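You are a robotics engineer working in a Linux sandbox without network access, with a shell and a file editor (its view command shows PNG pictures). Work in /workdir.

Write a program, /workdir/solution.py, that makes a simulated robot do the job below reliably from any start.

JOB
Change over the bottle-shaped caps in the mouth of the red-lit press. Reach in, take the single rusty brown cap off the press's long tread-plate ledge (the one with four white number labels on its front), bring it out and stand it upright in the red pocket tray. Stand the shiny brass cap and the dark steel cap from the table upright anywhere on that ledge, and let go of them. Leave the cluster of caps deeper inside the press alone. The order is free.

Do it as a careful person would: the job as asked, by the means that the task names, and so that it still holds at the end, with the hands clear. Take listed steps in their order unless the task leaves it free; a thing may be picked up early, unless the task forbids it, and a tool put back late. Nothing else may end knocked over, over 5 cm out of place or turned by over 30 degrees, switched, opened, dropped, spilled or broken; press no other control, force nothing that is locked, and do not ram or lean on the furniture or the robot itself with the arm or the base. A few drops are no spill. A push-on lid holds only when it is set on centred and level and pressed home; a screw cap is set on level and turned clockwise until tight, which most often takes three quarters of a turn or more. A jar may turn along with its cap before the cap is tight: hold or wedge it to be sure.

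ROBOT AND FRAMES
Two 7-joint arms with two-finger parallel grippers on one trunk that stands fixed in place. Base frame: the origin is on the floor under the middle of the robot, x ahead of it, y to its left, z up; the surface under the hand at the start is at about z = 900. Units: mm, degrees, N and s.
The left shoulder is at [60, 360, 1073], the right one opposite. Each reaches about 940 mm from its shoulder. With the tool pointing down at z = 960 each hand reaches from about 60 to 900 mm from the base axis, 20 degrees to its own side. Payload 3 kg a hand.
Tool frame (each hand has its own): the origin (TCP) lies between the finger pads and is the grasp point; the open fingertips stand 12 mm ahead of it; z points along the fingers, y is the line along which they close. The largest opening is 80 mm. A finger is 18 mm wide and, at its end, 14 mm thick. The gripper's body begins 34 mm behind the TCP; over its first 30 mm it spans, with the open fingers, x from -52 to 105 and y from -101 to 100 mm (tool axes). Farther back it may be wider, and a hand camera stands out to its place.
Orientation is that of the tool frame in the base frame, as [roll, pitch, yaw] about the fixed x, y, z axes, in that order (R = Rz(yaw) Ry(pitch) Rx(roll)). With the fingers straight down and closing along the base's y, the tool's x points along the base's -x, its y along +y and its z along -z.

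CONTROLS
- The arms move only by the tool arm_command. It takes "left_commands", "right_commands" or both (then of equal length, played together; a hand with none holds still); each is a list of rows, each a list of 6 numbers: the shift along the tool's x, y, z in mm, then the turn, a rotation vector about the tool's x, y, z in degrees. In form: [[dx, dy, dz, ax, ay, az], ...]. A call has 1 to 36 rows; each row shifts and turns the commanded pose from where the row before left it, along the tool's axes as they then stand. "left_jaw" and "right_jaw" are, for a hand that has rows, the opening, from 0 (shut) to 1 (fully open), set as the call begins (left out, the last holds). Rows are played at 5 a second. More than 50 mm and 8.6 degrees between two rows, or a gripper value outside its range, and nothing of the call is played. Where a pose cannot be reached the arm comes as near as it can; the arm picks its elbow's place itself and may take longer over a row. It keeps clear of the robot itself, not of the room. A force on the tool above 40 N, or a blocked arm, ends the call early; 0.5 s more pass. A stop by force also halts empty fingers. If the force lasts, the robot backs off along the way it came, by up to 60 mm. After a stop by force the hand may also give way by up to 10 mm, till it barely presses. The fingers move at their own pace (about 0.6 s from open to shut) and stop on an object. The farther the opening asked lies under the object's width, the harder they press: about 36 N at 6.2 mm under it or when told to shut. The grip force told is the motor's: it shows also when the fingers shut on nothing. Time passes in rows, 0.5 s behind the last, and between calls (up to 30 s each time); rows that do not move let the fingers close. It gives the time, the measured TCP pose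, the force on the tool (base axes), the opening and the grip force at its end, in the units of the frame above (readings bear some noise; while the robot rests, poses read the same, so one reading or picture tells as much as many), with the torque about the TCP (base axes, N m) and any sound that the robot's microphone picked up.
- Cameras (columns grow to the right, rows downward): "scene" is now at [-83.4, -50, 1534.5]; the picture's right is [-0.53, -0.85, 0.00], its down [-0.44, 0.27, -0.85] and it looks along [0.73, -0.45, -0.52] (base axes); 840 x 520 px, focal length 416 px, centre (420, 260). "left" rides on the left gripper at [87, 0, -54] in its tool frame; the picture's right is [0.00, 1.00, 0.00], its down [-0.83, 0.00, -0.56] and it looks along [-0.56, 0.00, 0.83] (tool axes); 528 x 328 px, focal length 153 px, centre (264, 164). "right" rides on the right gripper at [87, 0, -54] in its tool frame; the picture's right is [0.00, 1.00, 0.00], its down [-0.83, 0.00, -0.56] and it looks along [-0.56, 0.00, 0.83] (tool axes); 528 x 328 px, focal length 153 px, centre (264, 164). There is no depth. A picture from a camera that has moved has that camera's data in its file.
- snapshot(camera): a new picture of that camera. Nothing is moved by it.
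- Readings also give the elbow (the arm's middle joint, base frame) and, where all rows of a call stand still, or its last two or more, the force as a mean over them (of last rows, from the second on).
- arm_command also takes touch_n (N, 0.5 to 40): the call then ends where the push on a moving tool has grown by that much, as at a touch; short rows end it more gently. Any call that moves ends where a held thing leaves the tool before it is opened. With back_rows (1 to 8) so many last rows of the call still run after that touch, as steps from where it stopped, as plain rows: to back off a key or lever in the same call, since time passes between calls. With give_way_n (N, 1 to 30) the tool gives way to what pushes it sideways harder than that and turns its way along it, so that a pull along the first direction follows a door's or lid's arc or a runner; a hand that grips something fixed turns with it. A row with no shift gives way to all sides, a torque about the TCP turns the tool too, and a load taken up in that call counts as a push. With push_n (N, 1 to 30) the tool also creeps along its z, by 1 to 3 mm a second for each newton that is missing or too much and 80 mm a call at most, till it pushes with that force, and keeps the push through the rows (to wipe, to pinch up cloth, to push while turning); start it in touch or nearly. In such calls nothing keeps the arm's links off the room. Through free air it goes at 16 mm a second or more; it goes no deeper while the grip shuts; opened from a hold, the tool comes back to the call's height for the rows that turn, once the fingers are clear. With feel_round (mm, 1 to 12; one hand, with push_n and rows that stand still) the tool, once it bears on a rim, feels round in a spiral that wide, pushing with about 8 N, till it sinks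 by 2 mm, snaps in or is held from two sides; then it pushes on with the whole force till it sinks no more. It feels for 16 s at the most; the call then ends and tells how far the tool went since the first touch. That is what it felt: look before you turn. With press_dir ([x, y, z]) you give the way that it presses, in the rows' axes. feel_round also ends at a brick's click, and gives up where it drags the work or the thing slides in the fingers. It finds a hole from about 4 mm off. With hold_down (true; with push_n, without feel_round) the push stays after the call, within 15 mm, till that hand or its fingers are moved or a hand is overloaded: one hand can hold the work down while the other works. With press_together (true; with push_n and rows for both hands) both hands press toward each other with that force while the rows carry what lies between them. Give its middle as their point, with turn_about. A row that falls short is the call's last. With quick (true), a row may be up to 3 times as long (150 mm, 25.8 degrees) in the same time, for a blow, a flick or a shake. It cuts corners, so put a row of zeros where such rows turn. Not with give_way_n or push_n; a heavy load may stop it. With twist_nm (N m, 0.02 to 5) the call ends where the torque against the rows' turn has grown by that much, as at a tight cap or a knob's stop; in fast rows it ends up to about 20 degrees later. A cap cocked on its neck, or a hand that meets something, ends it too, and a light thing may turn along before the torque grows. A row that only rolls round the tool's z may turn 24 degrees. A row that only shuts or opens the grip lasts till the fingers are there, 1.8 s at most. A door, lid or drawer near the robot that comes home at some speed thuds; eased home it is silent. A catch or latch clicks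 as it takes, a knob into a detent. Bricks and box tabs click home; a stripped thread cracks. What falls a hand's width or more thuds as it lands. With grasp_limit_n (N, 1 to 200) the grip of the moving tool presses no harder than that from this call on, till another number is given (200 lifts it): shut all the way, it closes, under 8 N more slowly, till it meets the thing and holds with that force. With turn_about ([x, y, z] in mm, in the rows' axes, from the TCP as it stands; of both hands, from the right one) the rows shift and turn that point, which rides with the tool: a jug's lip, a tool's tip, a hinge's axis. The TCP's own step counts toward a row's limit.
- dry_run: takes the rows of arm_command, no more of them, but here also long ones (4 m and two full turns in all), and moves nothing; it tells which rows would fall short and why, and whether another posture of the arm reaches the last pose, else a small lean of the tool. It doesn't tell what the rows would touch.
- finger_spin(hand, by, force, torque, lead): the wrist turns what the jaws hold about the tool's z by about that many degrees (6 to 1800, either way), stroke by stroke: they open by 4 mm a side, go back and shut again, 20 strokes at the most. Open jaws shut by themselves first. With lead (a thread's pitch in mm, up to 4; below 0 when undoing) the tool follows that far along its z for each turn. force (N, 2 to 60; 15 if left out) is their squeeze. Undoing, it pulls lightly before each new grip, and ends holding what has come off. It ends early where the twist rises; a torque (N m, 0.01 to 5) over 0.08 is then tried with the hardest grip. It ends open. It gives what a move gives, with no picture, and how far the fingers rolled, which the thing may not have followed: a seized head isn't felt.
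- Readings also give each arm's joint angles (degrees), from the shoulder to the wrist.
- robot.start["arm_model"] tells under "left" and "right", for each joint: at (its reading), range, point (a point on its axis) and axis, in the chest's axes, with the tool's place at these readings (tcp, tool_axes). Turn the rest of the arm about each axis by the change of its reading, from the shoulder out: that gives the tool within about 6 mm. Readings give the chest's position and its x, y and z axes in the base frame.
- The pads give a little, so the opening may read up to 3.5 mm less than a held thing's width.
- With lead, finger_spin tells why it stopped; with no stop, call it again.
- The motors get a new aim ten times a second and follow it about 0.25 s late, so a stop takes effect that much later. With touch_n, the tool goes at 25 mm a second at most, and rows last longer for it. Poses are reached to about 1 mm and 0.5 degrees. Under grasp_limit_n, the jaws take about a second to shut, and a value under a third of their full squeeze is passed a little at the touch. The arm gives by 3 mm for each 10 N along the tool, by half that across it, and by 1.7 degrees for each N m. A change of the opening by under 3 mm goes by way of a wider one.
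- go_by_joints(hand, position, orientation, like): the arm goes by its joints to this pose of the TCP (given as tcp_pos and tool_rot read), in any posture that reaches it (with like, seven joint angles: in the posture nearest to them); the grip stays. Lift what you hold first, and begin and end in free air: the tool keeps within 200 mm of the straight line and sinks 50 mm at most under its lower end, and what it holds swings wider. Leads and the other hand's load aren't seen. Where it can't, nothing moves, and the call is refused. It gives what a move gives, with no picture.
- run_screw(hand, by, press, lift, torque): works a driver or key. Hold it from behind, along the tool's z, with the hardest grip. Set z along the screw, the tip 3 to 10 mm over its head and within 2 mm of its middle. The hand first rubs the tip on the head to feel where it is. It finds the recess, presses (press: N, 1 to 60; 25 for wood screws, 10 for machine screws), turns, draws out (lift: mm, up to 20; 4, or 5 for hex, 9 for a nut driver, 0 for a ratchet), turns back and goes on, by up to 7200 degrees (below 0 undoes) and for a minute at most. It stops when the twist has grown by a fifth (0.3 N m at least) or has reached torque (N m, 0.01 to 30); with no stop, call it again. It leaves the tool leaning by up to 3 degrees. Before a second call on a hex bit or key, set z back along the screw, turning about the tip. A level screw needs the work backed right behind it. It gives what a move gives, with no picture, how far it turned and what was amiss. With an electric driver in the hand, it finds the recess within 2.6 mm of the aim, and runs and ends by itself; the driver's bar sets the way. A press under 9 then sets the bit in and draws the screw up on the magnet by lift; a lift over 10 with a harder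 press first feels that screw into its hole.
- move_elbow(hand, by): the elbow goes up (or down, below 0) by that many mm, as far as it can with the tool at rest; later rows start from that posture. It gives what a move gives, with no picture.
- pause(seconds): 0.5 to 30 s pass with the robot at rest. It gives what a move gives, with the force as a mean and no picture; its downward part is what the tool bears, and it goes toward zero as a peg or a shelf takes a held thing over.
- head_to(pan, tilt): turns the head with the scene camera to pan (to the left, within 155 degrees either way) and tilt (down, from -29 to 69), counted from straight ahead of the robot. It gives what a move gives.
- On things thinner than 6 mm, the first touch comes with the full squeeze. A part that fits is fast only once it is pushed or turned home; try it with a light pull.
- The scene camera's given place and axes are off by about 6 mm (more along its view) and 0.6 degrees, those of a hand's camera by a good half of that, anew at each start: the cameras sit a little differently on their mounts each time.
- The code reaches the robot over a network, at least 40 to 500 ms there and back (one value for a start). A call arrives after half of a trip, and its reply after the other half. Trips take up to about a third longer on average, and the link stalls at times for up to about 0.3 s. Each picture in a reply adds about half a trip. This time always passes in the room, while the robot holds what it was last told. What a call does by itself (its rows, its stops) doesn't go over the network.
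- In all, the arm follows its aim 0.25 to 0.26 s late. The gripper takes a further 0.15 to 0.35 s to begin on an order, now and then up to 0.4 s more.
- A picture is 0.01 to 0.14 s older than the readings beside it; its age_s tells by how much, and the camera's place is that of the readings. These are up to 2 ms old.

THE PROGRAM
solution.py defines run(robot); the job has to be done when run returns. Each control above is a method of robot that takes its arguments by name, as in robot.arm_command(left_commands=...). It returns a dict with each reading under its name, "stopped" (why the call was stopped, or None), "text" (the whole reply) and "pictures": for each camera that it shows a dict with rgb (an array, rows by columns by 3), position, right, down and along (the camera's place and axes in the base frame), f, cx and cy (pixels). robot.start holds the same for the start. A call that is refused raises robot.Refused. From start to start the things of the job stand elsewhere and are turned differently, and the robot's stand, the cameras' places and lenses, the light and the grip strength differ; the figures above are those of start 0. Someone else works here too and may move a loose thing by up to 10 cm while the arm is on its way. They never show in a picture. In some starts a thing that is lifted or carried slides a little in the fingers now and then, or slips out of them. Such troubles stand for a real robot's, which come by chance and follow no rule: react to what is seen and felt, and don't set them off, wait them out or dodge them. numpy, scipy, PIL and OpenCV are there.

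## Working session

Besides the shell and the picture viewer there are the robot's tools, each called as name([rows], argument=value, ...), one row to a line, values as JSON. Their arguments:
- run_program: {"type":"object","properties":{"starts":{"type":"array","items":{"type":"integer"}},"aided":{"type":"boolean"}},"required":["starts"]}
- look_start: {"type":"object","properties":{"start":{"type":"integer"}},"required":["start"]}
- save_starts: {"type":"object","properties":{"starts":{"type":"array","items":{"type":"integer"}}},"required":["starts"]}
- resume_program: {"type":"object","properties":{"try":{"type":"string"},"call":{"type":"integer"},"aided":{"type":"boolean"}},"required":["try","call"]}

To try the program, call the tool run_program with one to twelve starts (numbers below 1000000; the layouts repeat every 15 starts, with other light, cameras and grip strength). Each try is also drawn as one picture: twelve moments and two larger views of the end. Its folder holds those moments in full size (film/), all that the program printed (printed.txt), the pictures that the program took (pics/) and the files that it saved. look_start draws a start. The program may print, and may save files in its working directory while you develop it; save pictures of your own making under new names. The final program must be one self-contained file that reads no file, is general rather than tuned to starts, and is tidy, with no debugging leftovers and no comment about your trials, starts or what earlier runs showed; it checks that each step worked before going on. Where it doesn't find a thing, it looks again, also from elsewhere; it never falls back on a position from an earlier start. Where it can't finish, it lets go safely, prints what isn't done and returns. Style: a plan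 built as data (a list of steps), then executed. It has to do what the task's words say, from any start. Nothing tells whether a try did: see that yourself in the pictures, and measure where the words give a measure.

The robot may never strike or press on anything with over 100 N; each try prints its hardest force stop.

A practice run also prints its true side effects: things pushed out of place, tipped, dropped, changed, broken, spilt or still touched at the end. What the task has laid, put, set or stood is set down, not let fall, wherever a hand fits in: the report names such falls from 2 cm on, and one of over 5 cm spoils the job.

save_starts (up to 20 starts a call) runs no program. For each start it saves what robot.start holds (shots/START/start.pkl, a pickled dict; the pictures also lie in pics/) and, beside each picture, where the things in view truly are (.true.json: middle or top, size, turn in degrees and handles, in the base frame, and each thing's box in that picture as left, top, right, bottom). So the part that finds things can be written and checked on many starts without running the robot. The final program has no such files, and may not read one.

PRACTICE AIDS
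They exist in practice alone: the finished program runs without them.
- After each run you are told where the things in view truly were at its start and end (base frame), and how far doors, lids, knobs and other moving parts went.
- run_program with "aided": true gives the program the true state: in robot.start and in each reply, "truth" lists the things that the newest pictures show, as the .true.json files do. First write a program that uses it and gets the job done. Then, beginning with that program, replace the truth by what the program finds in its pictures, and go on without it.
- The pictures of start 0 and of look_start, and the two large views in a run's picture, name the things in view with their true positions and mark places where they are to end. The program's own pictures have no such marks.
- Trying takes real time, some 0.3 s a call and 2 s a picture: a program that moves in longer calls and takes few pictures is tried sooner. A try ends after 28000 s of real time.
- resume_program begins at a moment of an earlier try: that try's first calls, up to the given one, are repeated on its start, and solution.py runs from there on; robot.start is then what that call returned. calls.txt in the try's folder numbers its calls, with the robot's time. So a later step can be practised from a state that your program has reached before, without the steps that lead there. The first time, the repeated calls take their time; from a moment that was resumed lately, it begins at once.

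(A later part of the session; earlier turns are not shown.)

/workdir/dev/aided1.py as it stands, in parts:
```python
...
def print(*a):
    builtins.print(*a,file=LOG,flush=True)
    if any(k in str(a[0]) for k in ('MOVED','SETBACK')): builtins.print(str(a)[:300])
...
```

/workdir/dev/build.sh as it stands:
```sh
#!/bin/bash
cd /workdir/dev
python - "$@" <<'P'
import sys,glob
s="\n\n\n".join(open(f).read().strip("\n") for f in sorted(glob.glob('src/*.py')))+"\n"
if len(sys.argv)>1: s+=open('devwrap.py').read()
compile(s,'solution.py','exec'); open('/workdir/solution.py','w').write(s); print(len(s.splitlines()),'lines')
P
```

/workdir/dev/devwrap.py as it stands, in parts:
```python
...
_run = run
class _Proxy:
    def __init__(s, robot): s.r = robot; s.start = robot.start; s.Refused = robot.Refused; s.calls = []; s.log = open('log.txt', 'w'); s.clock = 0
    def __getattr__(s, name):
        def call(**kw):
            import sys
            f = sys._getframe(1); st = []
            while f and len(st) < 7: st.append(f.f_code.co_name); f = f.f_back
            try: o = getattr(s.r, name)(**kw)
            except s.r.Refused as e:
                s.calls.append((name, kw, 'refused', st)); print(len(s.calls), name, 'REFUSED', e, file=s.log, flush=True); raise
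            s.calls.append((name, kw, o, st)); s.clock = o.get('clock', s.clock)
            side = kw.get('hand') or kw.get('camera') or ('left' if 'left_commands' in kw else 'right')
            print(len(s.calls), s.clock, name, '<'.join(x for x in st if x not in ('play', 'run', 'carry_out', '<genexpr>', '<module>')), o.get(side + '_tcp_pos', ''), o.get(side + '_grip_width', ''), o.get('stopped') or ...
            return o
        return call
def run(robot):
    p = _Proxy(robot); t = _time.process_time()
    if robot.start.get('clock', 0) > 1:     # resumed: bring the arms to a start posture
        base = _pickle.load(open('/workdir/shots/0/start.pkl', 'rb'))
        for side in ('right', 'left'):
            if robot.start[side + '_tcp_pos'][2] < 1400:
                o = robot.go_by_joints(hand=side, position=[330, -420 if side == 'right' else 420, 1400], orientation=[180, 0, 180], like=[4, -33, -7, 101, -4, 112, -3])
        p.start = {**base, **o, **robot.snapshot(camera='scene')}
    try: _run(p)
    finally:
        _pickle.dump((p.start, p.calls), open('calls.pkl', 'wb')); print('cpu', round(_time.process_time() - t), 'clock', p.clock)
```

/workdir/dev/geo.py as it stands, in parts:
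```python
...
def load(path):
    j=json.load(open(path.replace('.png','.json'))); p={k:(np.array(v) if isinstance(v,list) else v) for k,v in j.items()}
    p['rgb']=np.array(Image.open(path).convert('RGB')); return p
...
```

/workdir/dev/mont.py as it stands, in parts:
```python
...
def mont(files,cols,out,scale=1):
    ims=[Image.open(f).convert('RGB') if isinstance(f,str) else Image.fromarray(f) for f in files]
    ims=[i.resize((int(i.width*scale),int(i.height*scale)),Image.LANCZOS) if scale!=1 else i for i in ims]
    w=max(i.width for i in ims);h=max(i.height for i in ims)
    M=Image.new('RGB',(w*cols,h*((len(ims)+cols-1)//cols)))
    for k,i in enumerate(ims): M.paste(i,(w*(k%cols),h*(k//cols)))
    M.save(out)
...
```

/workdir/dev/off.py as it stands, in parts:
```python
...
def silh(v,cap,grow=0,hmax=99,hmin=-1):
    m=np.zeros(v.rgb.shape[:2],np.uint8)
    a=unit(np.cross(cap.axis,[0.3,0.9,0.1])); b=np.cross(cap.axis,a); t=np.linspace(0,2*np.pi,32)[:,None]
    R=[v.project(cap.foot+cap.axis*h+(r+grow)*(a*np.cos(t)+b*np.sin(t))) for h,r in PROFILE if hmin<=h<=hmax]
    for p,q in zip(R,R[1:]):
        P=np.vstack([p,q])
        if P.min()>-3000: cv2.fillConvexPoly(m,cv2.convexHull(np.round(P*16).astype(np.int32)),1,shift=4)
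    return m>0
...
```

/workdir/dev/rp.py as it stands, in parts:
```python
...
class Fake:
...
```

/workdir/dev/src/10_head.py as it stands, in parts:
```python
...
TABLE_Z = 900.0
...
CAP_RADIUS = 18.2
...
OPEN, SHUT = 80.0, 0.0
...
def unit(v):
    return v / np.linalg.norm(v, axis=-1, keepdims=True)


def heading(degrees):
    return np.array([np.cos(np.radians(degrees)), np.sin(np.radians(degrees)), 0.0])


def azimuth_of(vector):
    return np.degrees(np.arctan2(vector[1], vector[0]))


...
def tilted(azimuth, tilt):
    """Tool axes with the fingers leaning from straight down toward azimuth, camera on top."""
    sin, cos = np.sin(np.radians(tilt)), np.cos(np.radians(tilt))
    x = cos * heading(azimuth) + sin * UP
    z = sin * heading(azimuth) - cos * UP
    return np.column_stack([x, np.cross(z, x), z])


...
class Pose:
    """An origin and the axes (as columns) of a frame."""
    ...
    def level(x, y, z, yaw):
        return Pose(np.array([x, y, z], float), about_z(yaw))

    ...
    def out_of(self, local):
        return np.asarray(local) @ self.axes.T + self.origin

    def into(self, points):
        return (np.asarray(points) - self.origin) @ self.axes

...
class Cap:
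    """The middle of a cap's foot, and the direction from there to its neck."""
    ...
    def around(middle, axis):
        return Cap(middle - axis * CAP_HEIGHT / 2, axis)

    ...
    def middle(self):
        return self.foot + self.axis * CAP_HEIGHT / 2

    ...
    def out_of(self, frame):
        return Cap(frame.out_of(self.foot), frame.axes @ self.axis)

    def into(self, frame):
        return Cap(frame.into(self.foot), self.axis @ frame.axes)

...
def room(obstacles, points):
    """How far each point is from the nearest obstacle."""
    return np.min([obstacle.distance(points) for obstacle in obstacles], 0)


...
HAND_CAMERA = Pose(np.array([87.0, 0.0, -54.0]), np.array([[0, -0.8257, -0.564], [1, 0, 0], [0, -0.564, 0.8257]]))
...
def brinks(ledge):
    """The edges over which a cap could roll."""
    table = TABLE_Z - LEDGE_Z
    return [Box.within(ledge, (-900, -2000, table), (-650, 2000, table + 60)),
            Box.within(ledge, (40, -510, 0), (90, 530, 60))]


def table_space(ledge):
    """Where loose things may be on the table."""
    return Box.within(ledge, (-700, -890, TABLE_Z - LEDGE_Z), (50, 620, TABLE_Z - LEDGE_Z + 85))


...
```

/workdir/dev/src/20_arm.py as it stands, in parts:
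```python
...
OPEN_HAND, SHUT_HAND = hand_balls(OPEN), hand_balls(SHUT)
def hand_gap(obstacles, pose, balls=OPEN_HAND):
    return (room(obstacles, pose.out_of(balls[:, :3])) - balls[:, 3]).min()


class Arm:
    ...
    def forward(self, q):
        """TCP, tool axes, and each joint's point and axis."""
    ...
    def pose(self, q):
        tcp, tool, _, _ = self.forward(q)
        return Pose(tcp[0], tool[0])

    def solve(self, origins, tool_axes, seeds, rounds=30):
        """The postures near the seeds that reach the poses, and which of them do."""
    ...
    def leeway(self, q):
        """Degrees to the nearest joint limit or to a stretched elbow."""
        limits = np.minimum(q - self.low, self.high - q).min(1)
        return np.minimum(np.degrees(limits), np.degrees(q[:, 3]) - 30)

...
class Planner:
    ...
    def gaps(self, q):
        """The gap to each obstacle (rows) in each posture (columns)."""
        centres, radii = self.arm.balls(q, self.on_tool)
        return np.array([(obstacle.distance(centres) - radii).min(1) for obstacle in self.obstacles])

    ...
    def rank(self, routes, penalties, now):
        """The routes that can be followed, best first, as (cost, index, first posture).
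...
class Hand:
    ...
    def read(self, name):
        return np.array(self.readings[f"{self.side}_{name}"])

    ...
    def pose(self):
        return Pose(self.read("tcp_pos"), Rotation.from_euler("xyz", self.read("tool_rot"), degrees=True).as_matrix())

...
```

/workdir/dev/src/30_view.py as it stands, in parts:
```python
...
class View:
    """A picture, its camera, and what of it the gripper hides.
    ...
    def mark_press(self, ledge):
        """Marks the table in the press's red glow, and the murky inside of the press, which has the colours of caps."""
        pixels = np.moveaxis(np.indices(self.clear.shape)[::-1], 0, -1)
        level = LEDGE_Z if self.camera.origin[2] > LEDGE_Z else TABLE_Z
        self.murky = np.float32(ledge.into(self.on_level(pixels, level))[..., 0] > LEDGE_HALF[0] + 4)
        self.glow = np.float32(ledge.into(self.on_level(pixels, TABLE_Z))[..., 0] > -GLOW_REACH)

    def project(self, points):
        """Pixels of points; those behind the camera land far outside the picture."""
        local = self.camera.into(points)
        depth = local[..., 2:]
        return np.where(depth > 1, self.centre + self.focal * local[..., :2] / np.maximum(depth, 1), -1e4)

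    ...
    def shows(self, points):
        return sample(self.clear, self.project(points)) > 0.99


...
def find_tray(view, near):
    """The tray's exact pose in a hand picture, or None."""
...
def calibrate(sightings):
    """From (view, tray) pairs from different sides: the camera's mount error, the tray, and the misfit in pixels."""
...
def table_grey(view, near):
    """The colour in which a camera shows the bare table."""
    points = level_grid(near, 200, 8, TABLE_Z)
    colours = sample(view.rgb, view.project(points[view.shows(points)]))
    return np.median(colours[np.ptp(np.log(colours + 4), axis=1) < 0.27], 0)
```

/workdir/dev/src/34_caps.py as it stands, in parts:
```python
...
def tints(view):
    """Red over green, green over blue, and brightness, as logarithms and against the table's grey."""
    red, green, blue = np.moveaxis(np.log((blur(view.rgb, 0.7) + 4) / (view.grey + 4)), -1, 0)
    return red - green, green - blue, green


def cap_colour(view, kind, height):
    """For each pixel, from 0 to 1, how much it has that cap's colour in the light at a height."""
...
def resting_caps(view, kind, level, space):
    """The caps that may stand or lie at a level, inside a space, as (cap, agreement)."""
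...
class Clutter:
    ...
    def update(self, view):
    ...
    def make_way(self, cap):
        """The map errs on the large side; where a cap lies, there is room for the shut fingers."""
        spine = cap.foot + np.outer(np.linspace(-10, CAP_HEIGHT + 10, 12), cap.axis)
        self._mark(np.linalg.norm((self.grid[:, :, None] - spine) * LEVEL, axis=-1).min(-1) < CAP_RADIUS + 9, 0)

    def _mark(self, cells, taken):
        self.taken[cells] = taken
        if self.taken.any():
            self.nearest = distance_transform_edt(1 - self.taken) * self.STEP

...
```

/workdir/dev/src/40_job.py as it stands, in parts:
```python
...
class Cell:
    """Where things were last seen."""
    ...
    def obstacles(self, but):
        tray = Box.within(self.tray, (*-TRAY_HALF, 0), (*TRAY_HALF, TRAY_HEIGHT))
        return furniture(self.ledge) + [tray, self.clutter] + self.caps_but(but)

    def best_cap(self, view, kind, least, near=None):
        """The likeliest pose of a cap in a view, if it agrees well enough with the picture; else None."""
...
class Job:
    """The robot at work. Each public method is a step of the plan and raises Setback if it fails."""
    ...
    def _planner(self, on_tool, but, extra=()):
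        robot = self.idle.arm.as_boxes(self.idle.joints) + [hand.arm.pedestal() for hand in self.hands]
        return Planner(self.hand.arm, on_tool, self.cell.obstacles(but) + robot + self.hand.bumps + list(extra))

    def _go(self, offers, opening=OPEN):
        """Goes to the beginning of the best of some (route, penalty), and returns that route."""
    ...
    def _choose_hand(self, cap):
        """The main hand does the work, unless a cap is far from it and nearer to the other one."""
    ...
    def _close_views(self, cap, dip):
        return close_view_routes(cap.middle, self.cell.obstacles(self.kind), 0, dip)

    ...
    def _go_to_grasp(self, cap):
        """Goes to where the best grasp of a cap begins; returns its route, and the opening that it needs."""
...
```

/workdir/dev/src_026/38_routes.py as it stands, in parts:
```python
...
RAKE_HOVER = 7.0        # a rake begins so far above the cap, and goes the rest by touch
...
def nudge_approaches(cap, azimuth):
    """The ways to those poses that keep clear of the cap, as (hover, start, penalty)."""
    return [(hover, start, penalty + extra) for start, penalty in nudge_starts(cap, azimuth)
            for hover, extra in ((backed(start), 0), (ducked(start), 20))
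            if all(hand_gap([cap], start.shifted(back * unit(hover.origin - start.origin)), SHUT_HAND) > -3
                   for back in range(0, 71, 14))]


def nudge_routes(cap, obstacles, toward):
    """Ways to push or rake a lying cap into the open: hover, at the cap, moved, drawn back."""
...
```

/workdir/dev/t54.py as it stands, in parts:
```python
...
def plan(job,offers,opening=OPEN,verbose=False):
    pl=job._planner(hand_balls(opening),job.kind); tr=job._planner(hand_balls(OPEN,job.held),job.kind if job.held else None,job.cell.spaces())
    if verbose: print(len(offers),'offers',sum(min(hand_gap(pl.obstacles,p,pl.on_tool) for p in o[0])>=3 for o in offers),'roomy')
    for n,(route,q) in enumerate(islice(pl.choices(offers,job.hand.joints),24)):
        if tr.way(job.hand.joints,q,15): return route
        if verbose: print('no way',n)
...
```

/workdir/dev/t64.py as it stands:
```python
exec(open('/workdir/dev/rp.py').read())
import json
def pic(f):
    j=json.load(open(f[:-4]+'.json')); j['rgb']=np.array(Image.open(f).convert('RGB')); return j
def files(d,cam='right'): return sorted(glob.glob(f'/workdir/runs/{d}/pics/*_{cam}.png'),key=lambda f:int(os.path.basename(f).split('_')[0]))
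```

```bash
cd /workdir/dev; cat > t65.py <<'P'
exec(open('/workdir/dev/t64.py').read())
F=files('027_start420'); tray=Pose.level(415,-480,900,0); ledge=Pose.level(905,-150,1166,0)
S=[]
for f in F[1:5]:
    v=View(pic(f),80.); t=find_tray(v,tray); S.append((v,t))
mount,tray,mis=calibrate(S); grey=table_grey(S[0][0],tray.origin); print(mount,mis,grey)
cell=Cell(tray,ledge)
true=Cap.around(np.array([864,-332,918.]),heading(-128+90))
ims=[]; n=0
for f in F[::-1][:130]:
    v=View(pic(f),80.,mount,grey); v.mark_press(ledge)
    if v.shows([true.middle])[0] and v.camera.origin[2]<1300:
        dist=np.linalg.norm(v.camera.origin-true.middle)
        if dist>420: continue
        px=v.project(true.middle).astype(int)
        found=[(round(a,2),c.middle.round()) for c,a in resting_caps(v,'steel',TABLE_Z,table_space(ledge)) if np.linalg.norm(c.middle-true.middle)<60]
        m=silh(v,true,-3,50,5); r,y,b=tints(v)
        print(os.path.basename(f),round(dist),v.camera.origin.round(),'tint',[round(float(np.median(x[m])),2) for x in(r,y,b)],'rgb',np.median(v.rgb[m],0),'col',cap_colour(v,'steel',918)[m].mean().round(2),found[:3])
        crop=lambda im: cv2.resize(np.pad(im,((30,30),(30,30),(0,0)))[px[1]:px[1]+60,px[0]:px[0]+60],(180,180),interpolation=cv2.INTER_NEAREST)
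        ims+=[crop(np.uint8(np.clip(v.rgb*2,0,255))),crop(np.uint8(np.dstack([cap_colour(v,'steel',918)*255]*3)))]
        n+=1
        if n>=12: break
mont(ims,8,'/tmp/a.png',1)
P
python t65.py
```

```text
[-0.71  0.77  7.89 -0.42 -0.1   0.29] 0.11492454803526864 [125.97 134.1  144.82]
1320_right.png 269 [ 688. -288. 1116.] tint [0.01, 0.27, -0.78] rgb [56. 59. 48.] col 0.99 [(np.float64(0.75), array([ 848., -321.,  939.])), (np.float64(0.91), array([ 864., -331.,  918.])), (np.float64(0.88), array([ 846., -317.,  918.]))]
1304_right.png 203 [ 791. -328. 1108.] tint [-0.01, 0.28, -0.81] rgb [53. 57. 46.] col 0.99 [(np.float64(0.54), array([ 855., -323.,  939.])), (np.float64(0.91), array([ 850., -321.,  918.])), (np.float64(0.9), array([ 864., -330.,  918.]))]
1300_right.png 365 [ 642. -120. 1116.] tint [0.3, 0.25, -1.3] rgb [51. 33. 27.] col 0.81 [(np.float64(0.8), array([ 843., -314.,  939.])), (np.float64(0.86), array([ 860., -328.,  918.])), (np.float64(0.81), array([ 842., -314.,  918.]))]
1261_right.png 204 [ 789. -329. 1107.] tint [-0.01, 0.27, -0.74] rgb [57. 62. 50.] col 0.99 [(np.float64(0.55), array([ 855., -323.,  939.])), (np.float64(0.91), array([ 851., -321.,  918.])), (np.float64(0.91), array([ 864., -330.,  918.]))]
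1225_right.png 266 [ 688. -358. 1116.] tint [-0.0, 0.27, -0.72] rgb [59. 63. 51.] col 1.0 [(np.float64(0.7), array([ 850., -324.,  939.])), (np.float64(0.91), array([ 865., -330.,  918.])), (np.float64(0.9), array([ 849., -319.,  918.]))]
1222_right.png 330 [ 641. -190. 1116.] tint [-0.01, 0.26, -0.84] rgb [51. 55. 44.] col 0.98 [(np.float64(0.88), array([ 844., -316.,  939.])), (np.float64(0.92), array([ 861., -330.,  918.])), (np.float64(0.82), array([ 844., -314.,  918.]))]
1219_right.png 228 [ 784. -293. 1128.] tint [-0.01, 0.27, -0.76] rgb [56. 60. 49.] col 1.0 [(np.float64(0.6), array([ 854., -325.,  939.])), (np.float64(0.92), array([ 863., -331.,  918.])), (np.float64(0.91), array([ 849., -320.,  918.]))]
1214_right.png 230 [ 752. -199. 1069.] tint [-0.02, 0.27, -0.88] rgb [49.  54.  43.5] col 1.0 [(np.float64(0.84), array([ 846., -316.,  939.])), (np.float64(0.91), array([ 861., -329.,  918.])), (np.float64(0.85), array([ 843., -316.,  918.]))]
1195_right.png 405 [ 639.  -59. 1115.] tint [-0.0, 0.25, -1.09] rgb [40. 44. 36.] col 0.92 [(np.float64(0.82), array([ 841., -310.,  939.])), (np.float64(0.9), array([ 859., -329.,  918.])), (np.float64(0.78), array([ 838., -315.,  918.]))]
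1180_right.png 301 [ 651. -254. 1116.] tint [-0.01, 0.27, -0.87] rgb [50. 53. 43.] col 0.99 [(np.float64(0.81), array([ 845., -318.,  939.])), (np.float64(0.92), array([ 863., -330.,  918.])), (np.float64(0.86), array([ 843., -314.,  918.]))]
1130_right.png 268 [ 689. -288. 1116.] tint [0.0, 0.27, -0.85] rgb [51. 55. 44.] col 1.0 [(np.float64(0.75), array([ 848., -321.,  939.])), (np.float64(0.91), array([ 863., -331.,  918.])), (np.float64(0.88), array([ 846., -316.,  918.]))]
1106_right.png 365 [ 642. -120. 1116.] tint [-0.0, 0.25, -1.03] rgb [43.  45.5 37. ] col 0.94 [(np.float64(0.88), array([ 843., -314.,  939.])), (np.float64(0.9), array([ 860., -329.,  918.])), (np.float64(0.8), array([ 842., -313.,  918.]))]
```

View /tmp/a.png

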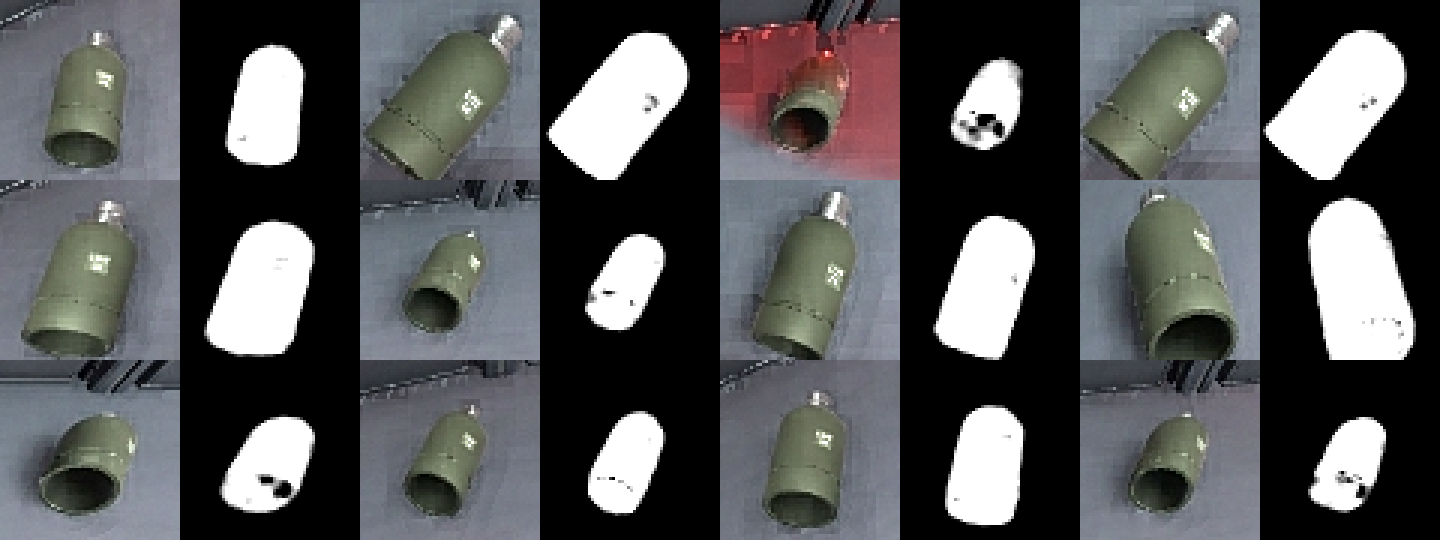

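```bash
cd /workdir/dev; ls /workdir/shots | tr '\n' ' ' | cut -c1-200; cat > sy.py <<'P'
exec(open('/workdir/dev/t54.py').read().split("if __name__")[0])
LAY={0:((905,-150),(415,-480)),1:((905,-50),(317,-380)),2:((855,0),(252,-330)),3:((855,-100),(346,-430)),4:((855,-100),(287,-430)),5:((855,-100),(363,-430)),
     6:((905,650),(316,320)),7:((855,-150),(289,-480)),8:((905,-50),(296,-380)),9:((855,-100),(351,-430)),10:((855,0),(279,-330)),11:((905,50),(282,-280)),
     12:((855,-100),(377,-430)),13:((905,50),(325,-280)),14:((855,-50),(369,-380))}
BASE=pickle.load(open('/workdir/shots/0/start.pkl','rb'))
def setq(hand,q):
    p=hand.arm.pose(q); hand.readings=dict(hand.readings)
    hand.readings[hand.side+'_joint angles']=np.degrees(q).tolist(); hand.readings[hand.side+'_tcp_pos']=p.origin.tolist()
    hand.readings[hand.side+'_tool_rot']=Rotation.from_matrix(p.axes).as_euler('xyz',degrees=True).tolist()
def synth(lay,kind='steel'):
    (lx,ly),(tx,ty)=LAY[lay]; job=Job(Fake(BASE,[],0))
    for h in job.hands:
        q,ok=h.arm.solve(h.parking.origin[None],h.parking.axes[None],np.radians([[4,-33,-7,101,-4,112,-3]]),60); setq(h,q[0])
        def swing(q,h=h): setq(h,q); return True
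        h.swing=swing; h.lens={'grey':1}
    if lay!=6: job.hand,job.idle=job.hands[1],job.hands[0]
    job.main=job.hand; job.cell=Cell(Pose.level(tx,ty,900,0),Pose.level(lx,ly,1166,0)); job.kind=kind
    g=job.cell.clutter.grid
    job.cell.clutter._mark(((np.abs(g[...,0]-tx-198)<80)&(np.abs(g[...,1]-ty+130)<125))|((np.abs(g[...,0]-tx-180)<48)&(np.abs(g[...,1]-ty-220)<62)),1)
    return job
def lying(job,x,y,az): return Cap.around(job.cell.ledge.out_of([x,y,918.2-1166]),heading(az))
def tryit(f):
    t=time.time()
    try: r=f()
    except Unreachable: r=None
    return r,round(time.time()-t,1)
P
cat > t66.py <<'P'
exec(open('/workdir/dev/sy.py').read())
for lay,x,y,az in((0,-41,-182,-38),(3,17,-262,-76)):
    job=synth(lay); cap=lying(job,x,y,az); job.cell.caps['steel']=cap
    job._choose_hand(cap); print(lay,job.hand.side)
    r,t=tryit(lambda:job._go(job._close_views(cap,85))); print(' first',r and r[0].out_of(HAND_CAMERA.origin).round(),t)
    if r:
        sight=unit(r[0].out_of(HAND_CAMERA.origin)-cap.middle)
        O=[(route,p) for route,p in job._close_views(cap,50) if 0.5<unit(route[0].out_of(HAND_CAMERA.origin)-cap.middle)@sight<0.85]
        r,t=tryit(lambda:job._go(O)); print(' second',len(O),r and r[0].out_of(HAND_CAMERA.origin).round(),t)
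    r,t=tryit(lambda:job._go_to_grasp(cap)); print(' grasp',r and (r[1],r[0][1].axes[:,2]),t)
    r,t=tryit(lambda:job._go(nudge_routes(cap,job.cell.obstacles('steel')+brinks(job.cell.ledge),job.hand.home),SHUT)); print(' nudge',r and (r[1].origin-cap.middle,r[2].origin-r[1].origin,r[1].axes[:,2]),t)
P
python t66.py
```

```text
0 1 10 11 12 13 14 15 16 17 18 19 2 3 300 301 302 303 304 305 306 307 308 309 310 311 312 313 314 315 316 317 318 319 320 321 322 323 324 325 326 327 328 329 330 331 332 333 334 335 336 337 338 339 34
0 right
 first [ 792. -332. 1116.] 0.4
 second 40 [ 797. -215. 1079.] 0.2
 grasp (54.0, array([ 0.46, -0.36, -0.81])) 1.3
 nudge (array([-48.07,  37.56,  21.  ]), array([ 20.49, -16.01,   0.  ]), array([ 0.56, -0.44, -0.71])) 3.3
3 right
 first [ 727. -362. 1169.] 0.3
 second 28 [ 792. -223. 1053.] 0.4
 grasp None 1.8
 nudge (array([-3.88, 10.37, 39.26]), array([-133.9 ,  -33.39,    0.  ]), array([ 0.78,  0.2 , -0.59])) 2.1
```

```bash
cd /workdir/dev; python - <<'P'
s=open('devwrap.py').read()
s=s.replace('''    try: _run(p)
''','''    global print
    import builtins, collections; seen = collections.Counter()
    def print(*a, **k):
        builtins.print(*a, **k)
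        if 'file' not in k and a and ('nowhere' in str(a[0]) or 'no way' in str(a[0])):
            seen[a[0]] += 1
            if seen[a[0]] >= STUCK.get(str(a[0]).split()[2], 2): raise _Stuck()
    try: _run(p)
    except _Stuck: pass
''').replace('class _Proxy:','''STUCK = {'rusty': 6}
class _Stuck(BaseException): pass
class _Proxy:''')
open('devwrap.py','w').write(s)
P
./build.sh dev
```

```text
1870 lines
```

run_program(starts=[420,423,419], aided=true)

```text
start 420: the program ran to its end; ended at 518 s after 246 calls; force stops 0; side effects: none; picture: runs/028_start420/film.png
truly, at the start (base frame, mm): rusty cap middle [953.0, -471.0, 1205.0], turned -89.0 degrees; pocket tray middle [415.0, -480.0, 915.0], turned -90.0 degrees; brass master cap middle [376.0, -324.0, 939.0], turned 42.0 degrees; tread plate ledge top [905.0, -150.0, 1166.0], turned -90.0 degrees; stock steel cap middle [418.0, -185.0, 939.0], turned 136.0 degrees
truly, at the end (base frame, mm): rusty cap middle [382.0, -544.0, 945.0], turned 121.0 degrees; pocket tray middle [415.0, -480.0, 915.0], turned -90.0 degrees; brass master cap middle [877.0, -201.0, 1205.0], turned 136.0 degrees; tread plate ledge top [905.0, -150.0, 1166.0], turned -90.0 degrees; stock steel cap middle [879.0, -349.0, 1205.0], turned -112.0 degrees; right start button middle [535.0, -405.0, 962.0], slid to -0.0 (shut 0.0, open 4.0); scouring sponge middle [595.0, -260.0, 916.0]; pocket tray middle [613.0, -610.0, 915.0], turned -93.0 degrees
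truly, parts that move: right start button slides from 0 (shut) to 4 (open) mm: -0 at the start, -0 to -0 on the way, -0 at the end; gauge plunger slides from 0 (shut) to 32 (open) mm: -0 at the start, -0 to -0 on the way, -0 at the end; parts scale tare button slides from 0 (shut) to 2 (open) mm: -0 at the start, -0 to -0 on the way, -0 at the end; right pin carriage slides from 0 (shut) to 485 (open) mm: 215 at the start, 215 to 215 on the way, 215 at the end; right press ram slides from 0 (shut) to 92 (open) mm: 0.1 at the start, 0.1 to 0.1 on the way, 0.1 at the end; left start button slides from 0 (shut) to 4 (open) mm: -0 at the start, -0 to -0 on the way, -0 at the end
stand the steel cap on the ledge: the fingers are empty
stand the steel cap on the ledge: the fingers are empty
stand the steel cap on the ledge: the fingers are empty
All three caps stand in their places.
cpu 64 clock 517.5

start 423: the program ran to its end; ended at 379 s after 209 calls; force stops 0; side effects: none; picture: runs/028_start423/film.png
truly, at the start (base frame, mm): rusty cap middle [880.0, -410.0, 1205.0], turned -14.0 degrees; pocket tray middle [346.0, -430.0, 915.0], turned -90.0 degrees; brass master cap middle [311.0, -165.0, 939.0], turned -63.0 degrees; tread plate ledge top [855.0, -100.0, 1166.0], turned -90.0 degrees; stock steel cap middle [354.0, -22.0, 939.0], turned -49.0 degrees; left start button middle [485.0, 155.0, 962.0], slid to -0.0 (shut 0.0, open 4.0); right start button middle [485.0, -355.0, 962.0], slid to -0.0 (shut 0.0, open 4.0)
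truly, at the end (base frame, mm): rusty cap middle [377.0, -493.0, 945.0], turned -136.0 degrees; pocket tray middle [346.0, -430.0, 915.0], turned -90.0 degrees; brass master cap middle [827.0, -199.0, 1205.0], turned -116.0 degrees; tread plate ledge top [855.0, -100.0, 1166.0], turned -90.0 degrees; stock steel cap middle [824.0, -349.0, 1205.0], turned 60.0 degrees; right start button middle [485.0, -355.0, 962.0], slid to -0.0 (shut 0.0, open 4.0); scouring sponge middle [526.0, -210.0, 916.0]; pocket tray middle [537.0, -563.0, 915.0], turned -94.0 degrees
truly, parts that move: left start button slides from 0 (shut) to 4 (open) mm: -0 at the start, -0 to -0 on the way, -0 at the end; right start button slides from 0 (shut) to 4 (open) mm: -0 at the start, -0 to -0 on the way, -0 at the end; gauge plunger slides from 0 (shut) to 32 (open) mm: -0 at the start, -0 to -0 on the way, -0 at the end; parts scale tare button slides from 0 (shut) to 2 (open) mm: -0 at the start, -0 to -0 on the way, -0 at the end; right pin carriage slides from 0 (shut) to 485 (open) mm: 215 at the start, 215 to 215 on the way, 215 at the end; right press ram slides from 0 (shut) to 92 (open) mm: 0.1 at the start, 0.1 to 0.1 on the way, 0.1 at the end
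stand the steel cap on the ledge: the fingers are empty
stand the brass cap on the ledge: the fingers are empty
All three caps stand in their places.
cpu 48 clock 378.9

start 419: the program ran to its end; ended at 348 s after 199 calls; force stops 0; side effects: none; picture: runs/028_start419/film.png
truly, at the start (base frame, mm): rusty cap middle [875.0, -361.0, 1205.0], turned 91.0 degrees; pocket tray middle [369.0, -380.0, 915.0], turned -90.0 degrees; brass master cap middle [368.0, -216.0, 939.0], turned -4.0 degrees; tread plate ledge top [855.0, -50.0, 1166.0], turned -90.0 degrees; stock steel cap middle [385.0, -87.0, 939.0], turned 51.0 degrees
truly, at the end (base frame, mm): rusty cap middle [336.0, -441.0, 945.0], turned -62.0 degrees; pocket tray middle [369.0, -380.0, 915.0], turned -90.0 degrees; brass master cap middle [829.0, -299.0, 1205.0], turned -70.0 degrees; tread plate ledge top [855.0, -50.0, 1166.0], turned -90.0 degrees; stock steel cap middle [824.0, -99.0, 1205.0], turned 90.0 degrees; right start button middle [485.0, -305.0, 962.0], slid to -0.0 (shut 0.0, open 4.0); pocket tray middle [560.0, -511.0, 915.0], turned -90.0 degrees; scouring sponge middle [549.0, -160.0, 916.0]
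truly, parts that move: gauge plunger slides from 0 (shut) to 32 (open) mm: -0 at the start, -0 to -0 on the way, -0 at the end; right start button slides from 0 (shut) to 4 (open) mm: -0 at the start, -0 to -0 on the way, -0 at the end; parts scale tare button slides from 0 (shut) to 2 (open) mm: -0 at the start, -0 to -0 on the way, -0 at the end; right pin carriage slides from 0 (shut) to 485 (open) mm: 215 at the start, 215 to 215 on the way, 215 at the end; right press ram slides from 0 (shut) to 92 (open) mm: 0.1 at the start, 0.1 to 0.1 on the way, 0.1 at the end; left start button slides from 0 (shut) to 4 (open) mm: -0 at the start, -0 to -0 on the way, -0 at the end
stand the steel cap on the ledge: the fingers are empty
stand the steel cap on the ledge: the cap is not where it was
stand the brass cap on the ledge: the fingers are empty
All three caps stand in their places.
cpu 52 clock 347.9
```

```bash
cd /workdir/dev; cat > t65.py <<'P'
exec(open('/workdir/dev/t64.py').read())
d=sys.argv[1]; lay=int(d[9:])%15; kind=sys.argv[2]; a,b=int(sys.argv[3]),int(sys.argv[4])
exec(open('/workdir/dev/sy.py').read())
F=files(d); job=synth(lay,kind); cell=job.cell; tray,ledge=cell.tray,cell.ledge
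S=[]
for f in F[1:5]:
    v=View(pic(f),80.); t=find_tray(v,tray); S.append((v,t))
mount,tray,mis=calibrate(S); grey=table_grey(S[0][0],tray.origin)
V={}
for f in sorted(F+files(d,'left'),key=lambda f:int(os.path.basename(f).split('_')[0])):
    n=int(os.path.basename(f).split('_')[0])
    if n==0 or n>b: continue
    v=View(pic(f),80.,mount if 'right' in f else np.zeros(6),grey); v.mark_press(ledge); V[n]=v
    if len(sys.argv)>5: cell.clutter.update(v)
    if n<a: continue
    c=cell.best_cap(v,kind,0.5)
    print(os.path.basename(f)[:-4],ledge.into(v.camera.origin).round(),v.camera.axes[:,2].round(1),c and (ledge.into(c.middle).round(),c.axis.round(2)))
P
python t65.py 027_start420 steel 1205 1310
```

```text
1205_right [-483.  330.   56.] [ 0.2 -0.  -1. ] None
1214_right [-153.  -49.  -97.] [ 0.2 -0.2 -1. ] (array([ -44., -179., -248.]), array([ 0.79, -0.62,  0.  ]))
1219_right [-121. -143.  -38.] [ 0.1 -0.  -1. ] (array([ -42., -181., -248.]), array([ 0.79, -0.62,  0.  ]))
1222_right [-264.  -40.  -50.] [ 0.5 -0.1 -0.8] (array([ -61., -166., -227.]), array([0., 0., 1.]))
1225_right [-217. -208.  -50.] [ 0.4 -0.3 -0.8] (array([ -40., -180., -248.]), array([ 0.81, -0.58,  0.  ]))
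1228_right [-377. -125.   83.] [ 0.1 -0.  -1. ] (array([ -42., -182., -248.]), array([ 0.78, -0.63,  0.  ]))
1232_right [ -87. -228.  243.] [ 0. -0. -1.] None
1235_right [-86.  51. 243.] [ 0.  0. -1.] None
1238_right [-380. -447.   83.] [ 0.1  0.  -1. ] (array([ -42., -181., -248.]), array([ 0.79, -0.62,  0.  ]))
1242_right [-266.  190.  -50.] [ 0.5  0.  -0.8] (array([ -44., -180., -248.]), array([ 0.77, -0.64,  0.  ]))
1245_right [-377.  152.   83.] [ 0.1  0.  -1. ] (array([ -63., -165., -227.]), array([0., 0., 1.]))
1249_right [-484.  -98.   56.] [ 0.2 -0.  -1. ] (array([ -87., -161., -248.]), array([-0.93,  0.37,  0.  ]))
1252_right [-486. -377.   56.] [ 0.2 -0.  -1. ] (array([-304.,   43., -248.]), array([ 0.16, -0.99,  0.  ]))
1257_right [-160.  306.  205.] [ 0.4  0.1 -0.9] (array([ -45., -181., -248.]), array([ 0.76, -0.65,  0.  ]))
1261_right [-116. -179.  -59.] [ 0.1  0.  -1. ] (array([ -54., -171., -248.]), array([-0.8 ,  0.61,  0.  ]))
1267_right [-483.  183.   56.] [ 0.2 -0.  -1. ] None
1271_right [-375.  402.   83.] [ 0.1  0.  -1. ] (array([ -47., -180., -248.]), array([ 0.76, -0.65,  0.  ]))
1275_right [-486.  423.   56.] [ 0.1 -0.1 -1. ] None
1280_right [-483.  233.   56.] [ 0.2 -0.  -1. ] None
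1284_right [-377.  203.   83.] [ 0.1  0.  -1. ] (array([ -63., -164., -227.]), array([0., 0., 1.]))
1288_right [-485.  -17.   56.] [ 0.2 -0.  -1. ] (array([ -85., -156., -248.]), array([-0.85,  0.53,  0.  ]))
1292_right [-84. 120. 243.] [ 0.  0. -1.] None
1297_right [-378.  -47.   83.] [ 0.1  0.  -1. ] (array([ -44., -181., -248.]), array([ 0.78, -0.62,  0.  ]))
1300_right [-263.   30.  -50.] [ 0.5 -0.1 -0.8] (array([ -62., -164., -227.]), array([0., 0., 1.]))
1304_right [-114. -178.  -58.] [ 0.1 -0.  -1. ] (array([ -55., -171., -248.]), array([-0.8,  0.6,  0. ]))
1308_right [ -86. -149.  243.] [ 0.  0. -1.] None
```

```bash
cd /workdir/dev; ls /workdir/runs/027_start423/pics/*.png | sed 's/.*\///' | sort -n | tail -22 | tr '\n' ' '; python t65.py 027_start423 brass 340 400; tail -n +335 /workdir/runs/027_start423/calls.txt | head -40 | tr '\n' ';'
```

```text
334_right.png 340_right.png 343_right.png 346_right.png 349_right.png 357_right.png 364_right.png 371_right.png 378_right.png 386_right.png 393_right.png 399_right.png 407_right.png 414_right.png 424_right.png 430_right.png 437_right.png 445_right.png 452_right.png 458_right.png 468_right.png 472_right.png 340_right [ -86. -231.  252.] [ 0.  0. -1.] None
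343_right [-86.  49. 252.] [ 0.  0. -1.] None
346_right [-371. -107.   92.] [ 0.1 -0.  -1. ] (array([  18., -265., -248.]), array([-0.2 ,  0.98,  0.  ]))
349_right [-106. -219.  -85.] [ 0.4 -0.2 -0.9] (array([  19., -265., -248.]), array([-0.25,  0.97,  0.  ]))
357_right [ -62. -404. -111.] [ 0.3  0.5 -0.8] (array([  19., -265., -248.]), array([-0.26,  0.97,  0.  ]))
364_right [-107. -311.  -85.] [ 0.4  0.2 -0.9] (array([  17., -267., -248.]), array([-0.36,  0.93,  0.  ]))
371_right [-104. -165. -111.] [ 0.5 -0.4 -0.8] (array([  18., -265., -248.]), array([-0.22,  0.98,  0.  ]))
378_right [-107. -220.  -86.] [ 0.4 -0.2 -0.9] (array([  19., -265., -248.]), array([-0.24,  0.97,  0.  ]))
386_right [ -62. -404. -111.] [ 0.3  0.5 -0.8] (array([  18., -266., -248.]), array([-0.25,  0.97,  0.  ]))
393_right [-107. -311.  -85.] [ 0.4  0.2 -0.9] (array([  17., -267., -248.]), array([-0.29,  0.96,  0.  ]))
399_right [-103. -165. -111.] [ 0.5 -0.4 -0.8] (array([  18., -265., -248.]), array([-0.22,  0.98,  0.  ]))
335 604.3 s go_by_joints;336 605.4 s pause;337 605.6 s snapshot;338 611.9 s arm_command;339 613.5 s arm_command;340 615.4 s go_by_joints;341 616.5 s go_by_joints;342 618.0 s go_by_joints;343 619.1 s pause;344 619.5 s snapshot;345 621.6 s go_by_joints;346 624.2 s go_by_joints;347 626.8 s go_by_joints;348 629.4 s go_by_joints;349 630.5 s pause;350 630.6 s snapshot;351 637.9 s arm_command;352 639.6 s arm_command;353 641.0 s go_by_joints;354 643.1 s go_by_joints;355 645.1 s go_by_joints;356 646.2 s pause;357 646.3 s snapshot;358 648.5 s go_by_joints;359 651.0 s go_by_joints;360 653.6 s go_by_joints;361 655.4 s go_by_joints;362 657.6 s go_by_joints;363 658.7 s pause;364 658.8 s snapshot;365 666.4 s arm_command;366 668.0 s arm_command;367 669.2 s arm_command;368 670.8 s arm_command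;369 672.8 s go_by_joints;370 673.9 s go_by_joints;371 675.4 s go_by_joints;372 676.5 s pause;373 676.7 s snapshot;374 678.9 s go_by_joints;
```

```bash
cd /workdir/dev; cat > t66.py <<'P'
exec(open('/workdir/dev/sy.py').read())
job=synth(3); cap=lying(job,19,-265,104); job.cell.caps['steel']=cap
job._go(job._close_views(cap,85))
obs=job.cell.obstacles('steel')+brinks(job.cell.ledge)
pl=job._planner(SHUT_HAND,'steel')
for az in azimuth_of(cap.axis)+np.arange(0,360,90):
    A=nudge_approaches(cap,az); print('az',round(az),len(A))
    for hover,start,p in A:
        g=hand_gap(pl.obstacles,start,SHUT_HAND)
        if g>-6:
            r=pl.rank([[hover,start]],[0],job.hand.joints)
            print('   tilt',round(np.degrees(np.arccos(-start.axes[2,2]))),'az',round(azimuth_of(start.axes[:,2])),'z',round(start.origin[2]),'p',p,'gap',round(g,1),'hover',round(hand_gap(pl.obstacles,hover,SHUT_HAND)),'rank',len(r))
R=nudge_routes(cap,obs,job.hand.home); print(len(R)); print(plan(job,R,SHUT,True))
P
python t66.py
```

```text
az 104 62
az 194 98
   tilt 54 az 14 z 957 p 60 gap -1.4 hover -44 rank 0
   tilt 54 az 14 z 957 p 80 gap -1.4 hover 42 rank 0
   tilt 60 az 14 z 957 p 60 gap 10.9 hover -30 rank 0
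   tilt 60 az 14 z 957 p 80 gap 10.9 hover 42 rank 0
   tilt 60 az 14 z 949 p 40 gap -4.6 hover -27 rank 0
   tilt 60 az 14 z 949 p 60 gap -4.6 hover 42 rank 0
   tilt 66 az 14 z 956 p 60 gap 17.4 hover -14 rank 0
   tilt 66 az 14 z 956 p 80 gap 17.4 hover 36 rank 0
az 284 52
   tilt 50 az 14 z 920 p 0 gap 6.3 hover -11 rank 0
   tilt 50 az 14 z 920 p 20 gap 6.3 hover 23 rank 1
az 374 98
   tilt 45 az 14 z 920 p 0 gap 6.1 hover -16 rank 0
   tilt 45 az 14 z 920 p 20 gap 6.1 hover 15 rank 2
   tilt 45 az 14 z 939 p 4 gap 22.7 hover -33 rank 0
   tilt 45 az 14 z 939 p 24 gap 22.7 hover 33 rank 5
1116
1116 offers 7 roomy
None
```

```bash
cd /workdir/dev; cat > t67.py <<'P'
exec(open('/workdir/dev/sy.py').read())
job=synth(3); cap=lying(job,19,-265,104); job.cell.caps['steel']=cap
pl=job._planner(SHUT_HAND,'steel'); arm=job.hand.arm
print(np.degrees(arm.low),np.degrees(arm.high),arm.shoulder)
rng=np.random.default_rng(1); seeds=rng.uniform(arm.low,arm.high,(600,7))
for tilt,az in((54,14),(60,14),(60,0),(66,14),(60,-14),(75,0)):
    p=Pose(cap.middle+[0,0,39],tilted(az,tilt))
    q,ok=arm.solve(np.tile(p.origin,(600,1)),np.tile(p.axes,(600,1,1)),seeds,60); q=q[ok]
    G=pl.gaps(q); lw=arm.leeway(q); good=(G.min(0)>3)&(lw>6)
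    print(tilt,az,'ik',len(q),'gap ok',(G.min(0)>3).sum(),'leeway ok',(lw>6).sum(),'both',good.sum(),'worst obs',np.bincount(G.argmin(0)).nonzero()[0])
    for k in np.argsort(-np.minimum(lw-6,G.min(0)-3))[:3]:
        _,_,P,_=arm.forward(q[k]); print('    ',np.degrees(q[k]).round(),'lw',lw[k].round(),'gap',G[:,k].min().round(),G[:,k].argmin(),'elbow',P[0,3].round(),'wrist',P[0,4].round())
P
python t67.py
```

```text
[-164.  -99. -164.    6. -164.  -33. -209.] [164.  99. 164. 174. 164. 179. 119.] [  60.1 -359.9 1073. ]
54 14 ik 322 gap ok 0 leeway ok 146 both 0 worst obs [1 2 9]
     [ 161.  -47. -150.   87.   55.   -5.  102.] lw 3.0 gap -1.0 9 elbow [ 338. -411. 1237.] wrist [ 681. -325. 1065.]
     [-128.  -96.   88.   91.  143.   62.  116.] lw 3.0 gap -1.0 9 elbow [ 318. -161. 1043.] wrist [ 670. -334. 1048.]
     [-128.  -96.   88.   91.  143.   62.  116.] lw 3.0 gap -1.0 9 elbow [ 318. -161. 1043.] wrist [ 670. -334. 1048.]
60 14 ik 366 gap ok 80 leeway ok 185 both 50 worst obs [ 1  9 26]
     [ 52.  82. -80.  90. 141.  51. 101.] lw 17.0 gap 10.0 9 elbow [ 319. -163. 1103.] wrist [ 671. -327. 1046.]
     [ 52.  81. -79.  90. 141.  51. 101.] lw 18.0 gap 10.0 9 elbow [ 319. -163. 1106.] wrist [ 671. -326. 1046.]
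     [ 51.  79. -77.  90. 140.  50.  99.] lw 20.0 gap 10.0 9 elbow [ 320. -166. 1116.] wrist [ 672. -326. 1048.]
60 0 ik 312 gap ok 87 leeway ok 140 both 25 worst obs [ 0  1  9 26]
     [   3.   46.   -6.   94.  -10.  -21. -168.] lw 12.0 gap 10.0 9 elbow [ 346. -356. 1231.] wrist [ 652. -384.  986.]
     [   5.   47.  -10.   94.  -16.  -22. -160.] lw 11.0 gap 8.0 26 elbow [ 346. -351. 1230.] wrist [ 653. -395.  989.]
     [ 51.  74. -70.  86. 132.  29. 108.] lw 11.0 gap 8.0 1 elbow [ 317. -167. 1131.] wrist [ 681. -281. 1037.]
66 14 ik 335 gap ok 70 leeway ok 160 both 67 worst obs [ 0  1  9 26]
     [-129.  -77.  105.   91.  148.   48.   91.] lw 16.0 gap 13.0 9 elbow [ 319. -167. 1122.] wrist [ 669. -325. 1040.]
     [-129.  -77.  105.   91.  148.   48.   91.] lw 16.0 gap 13.0 9 elbow [ 319. -167. 1122.] wrist [ 669. -325. 1040.]
     [ 46.  66. -64.  89. 142.  42.  81.] lw 22.0 gap 13.0 9 elbow [ 324. -193. 1170.] wrist [ 675. -325. 1053.]
60 -14 ik 350 gap ok 131 leeway ok 162 both 76 worst obs [0 1 9]
     [ -50.   72.   71.   89. -136.   44.  -95.] lw 27.0 gap 10.0 9 elbow [ 319. -545. 1146.] wrist [ 675. -406. 1054.]
     [ 33.  57. -52.  89. -43. -17. -96.] lw 16.0 gap 10.0 9 elbow [ 342. -257. 1201.] wrist [ 674. -405. 1052.]
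     [-149.  -55.  133.   93.  -28.  -17. -115.] lw 15.0 gap 10.0 9 elbow [ 340. -260. 1208.] wrist [ 663. -395. 1028.]
75 0 ik 0 gap ok 0 leeway ok 0 both 0 worst obs []
```

```bash
cd /workdir/dev; cat > t68.py <<'P'
# recoverability of lying caps: python t68.py zone seed0 count
exec(open('/workdir/dev/sy.py').read())
zone=sys.argv[1]; res=[]
def case(seed):
    rng=np.random.default_rng(seed); lay=int(rng.integers(15)); job=synth(lay)
    obs=job.cell.obstacles('steel')
    for _ in range(1000):
        if zone=='bins': x,y,az=rng.uniform(-10,43),rng.uniform(-480,60),rng.choice([-90,90])+rng.normal()*25
        if zone=='under': x,y,az=rng.uniform(-130,40),rng.uniform(-520,150),rng.uniform(0,360)
        if zone=='table': x,y,az=rng.uniform(-640,-130),rng.uniform(-650,350),rng.uniform(0,360)
        cap=lying(job,x,y,az); d=room(obs[1:],cap.foot+np.outer([18,34,50],cap.axis))
        if d.min()>17.5 and room(obs[1:],cap.foot+np.outer([0,78],cap.axis)).min()>6: break
    return lay,job,cap,(round(x),round(y),round((az+180)%360-180))
def attempt(job,cap):
    job.cell.caps['steel']=cap
    if tryit(lambda:job._choose_hand(cap) or 1)[0] is None: return 'NOHAND'
    r,t=tryit(lambda:job._go(job._close_views(cap,85)))
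    if not r: return 'NOVIEW1'
    sight=unit(r[0].out_of(HAND_CAMERA.origin)-cap.middle)
    O=[(route,p) for route,p in job._close_views(cap,50) if 0.5<unit(route[0].out_of(HAND_CAMERA.origin)-cap.middle)@sight<0.85]
    tag='' if tryit(lambda:job._go(O))[0] else 'NOVIEW2 '
    r,t=tryit(lambda:job._go_to_grasp(cap))
    if r: return tag+'grasp'
    job.cell.clutter.make_way(cap)
    r,t=tryit(lambda:job._go(nudge_routes(cap,job.cell.obstacles('steel')+brinks(job.cell.ledge),job.hand.home),SHUT))
    if not r: return tag+'NONE'
    push=r[2].origin-r[1].origin; along=abs(unit(push)@cap.axis)>0.7
    return tag+('rake' if r[1].origin[2]>cap.middle[2]+CAP_RADIUS+RAKE_HOVER else 'push')+('-axial' if along else '')
def one(seed):
    t=time.process_time(); lay,job,cap,where=case(seed); out=attempt(job,cap); return seed,lay,where,out,round(time.process_time()-t)
if __name__=='__main__':
    import multiprocessing as mp, collections
    with mp.Pool(2) as p: res=p.map(one,range(int(sys.argv[2]),int(sys.argv[2])+int(sys.argv[3])),1)
    print(collections.Counter(r[3] for r in res),'cpu mean',np.mean([r[4] for r in res]),'max',max(r[4] for r in res))
    for r in res:
        if 'NO' in r[3] or 'rake-axial' in r[3]: print(r)
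P
export OMP_NUM_THREADS=1 OPENBLAS_NUM_THREADS=1; time python t68.py bins 0 40
```

```text
Counter({'rake': 20, 'grasp': 13, 'NONE': 5, 'push-axial': 1, 'push': 1}) cpu mean 4.35 max 13
(5, 10, (33, -202, 101), 'NONE', 4)
(13, 13, (35, -42, 92), 'NONE', 8)
(18, 13, (28, -328, -118), 'NONE', 3)
(21, 4, (22, -97, 132), 'NONE', 5)
(23, 0, (25, -19, -75), 'NONE', 6)
real	1m34.223s
user	2m54.098s
sys	0m0.713s
```

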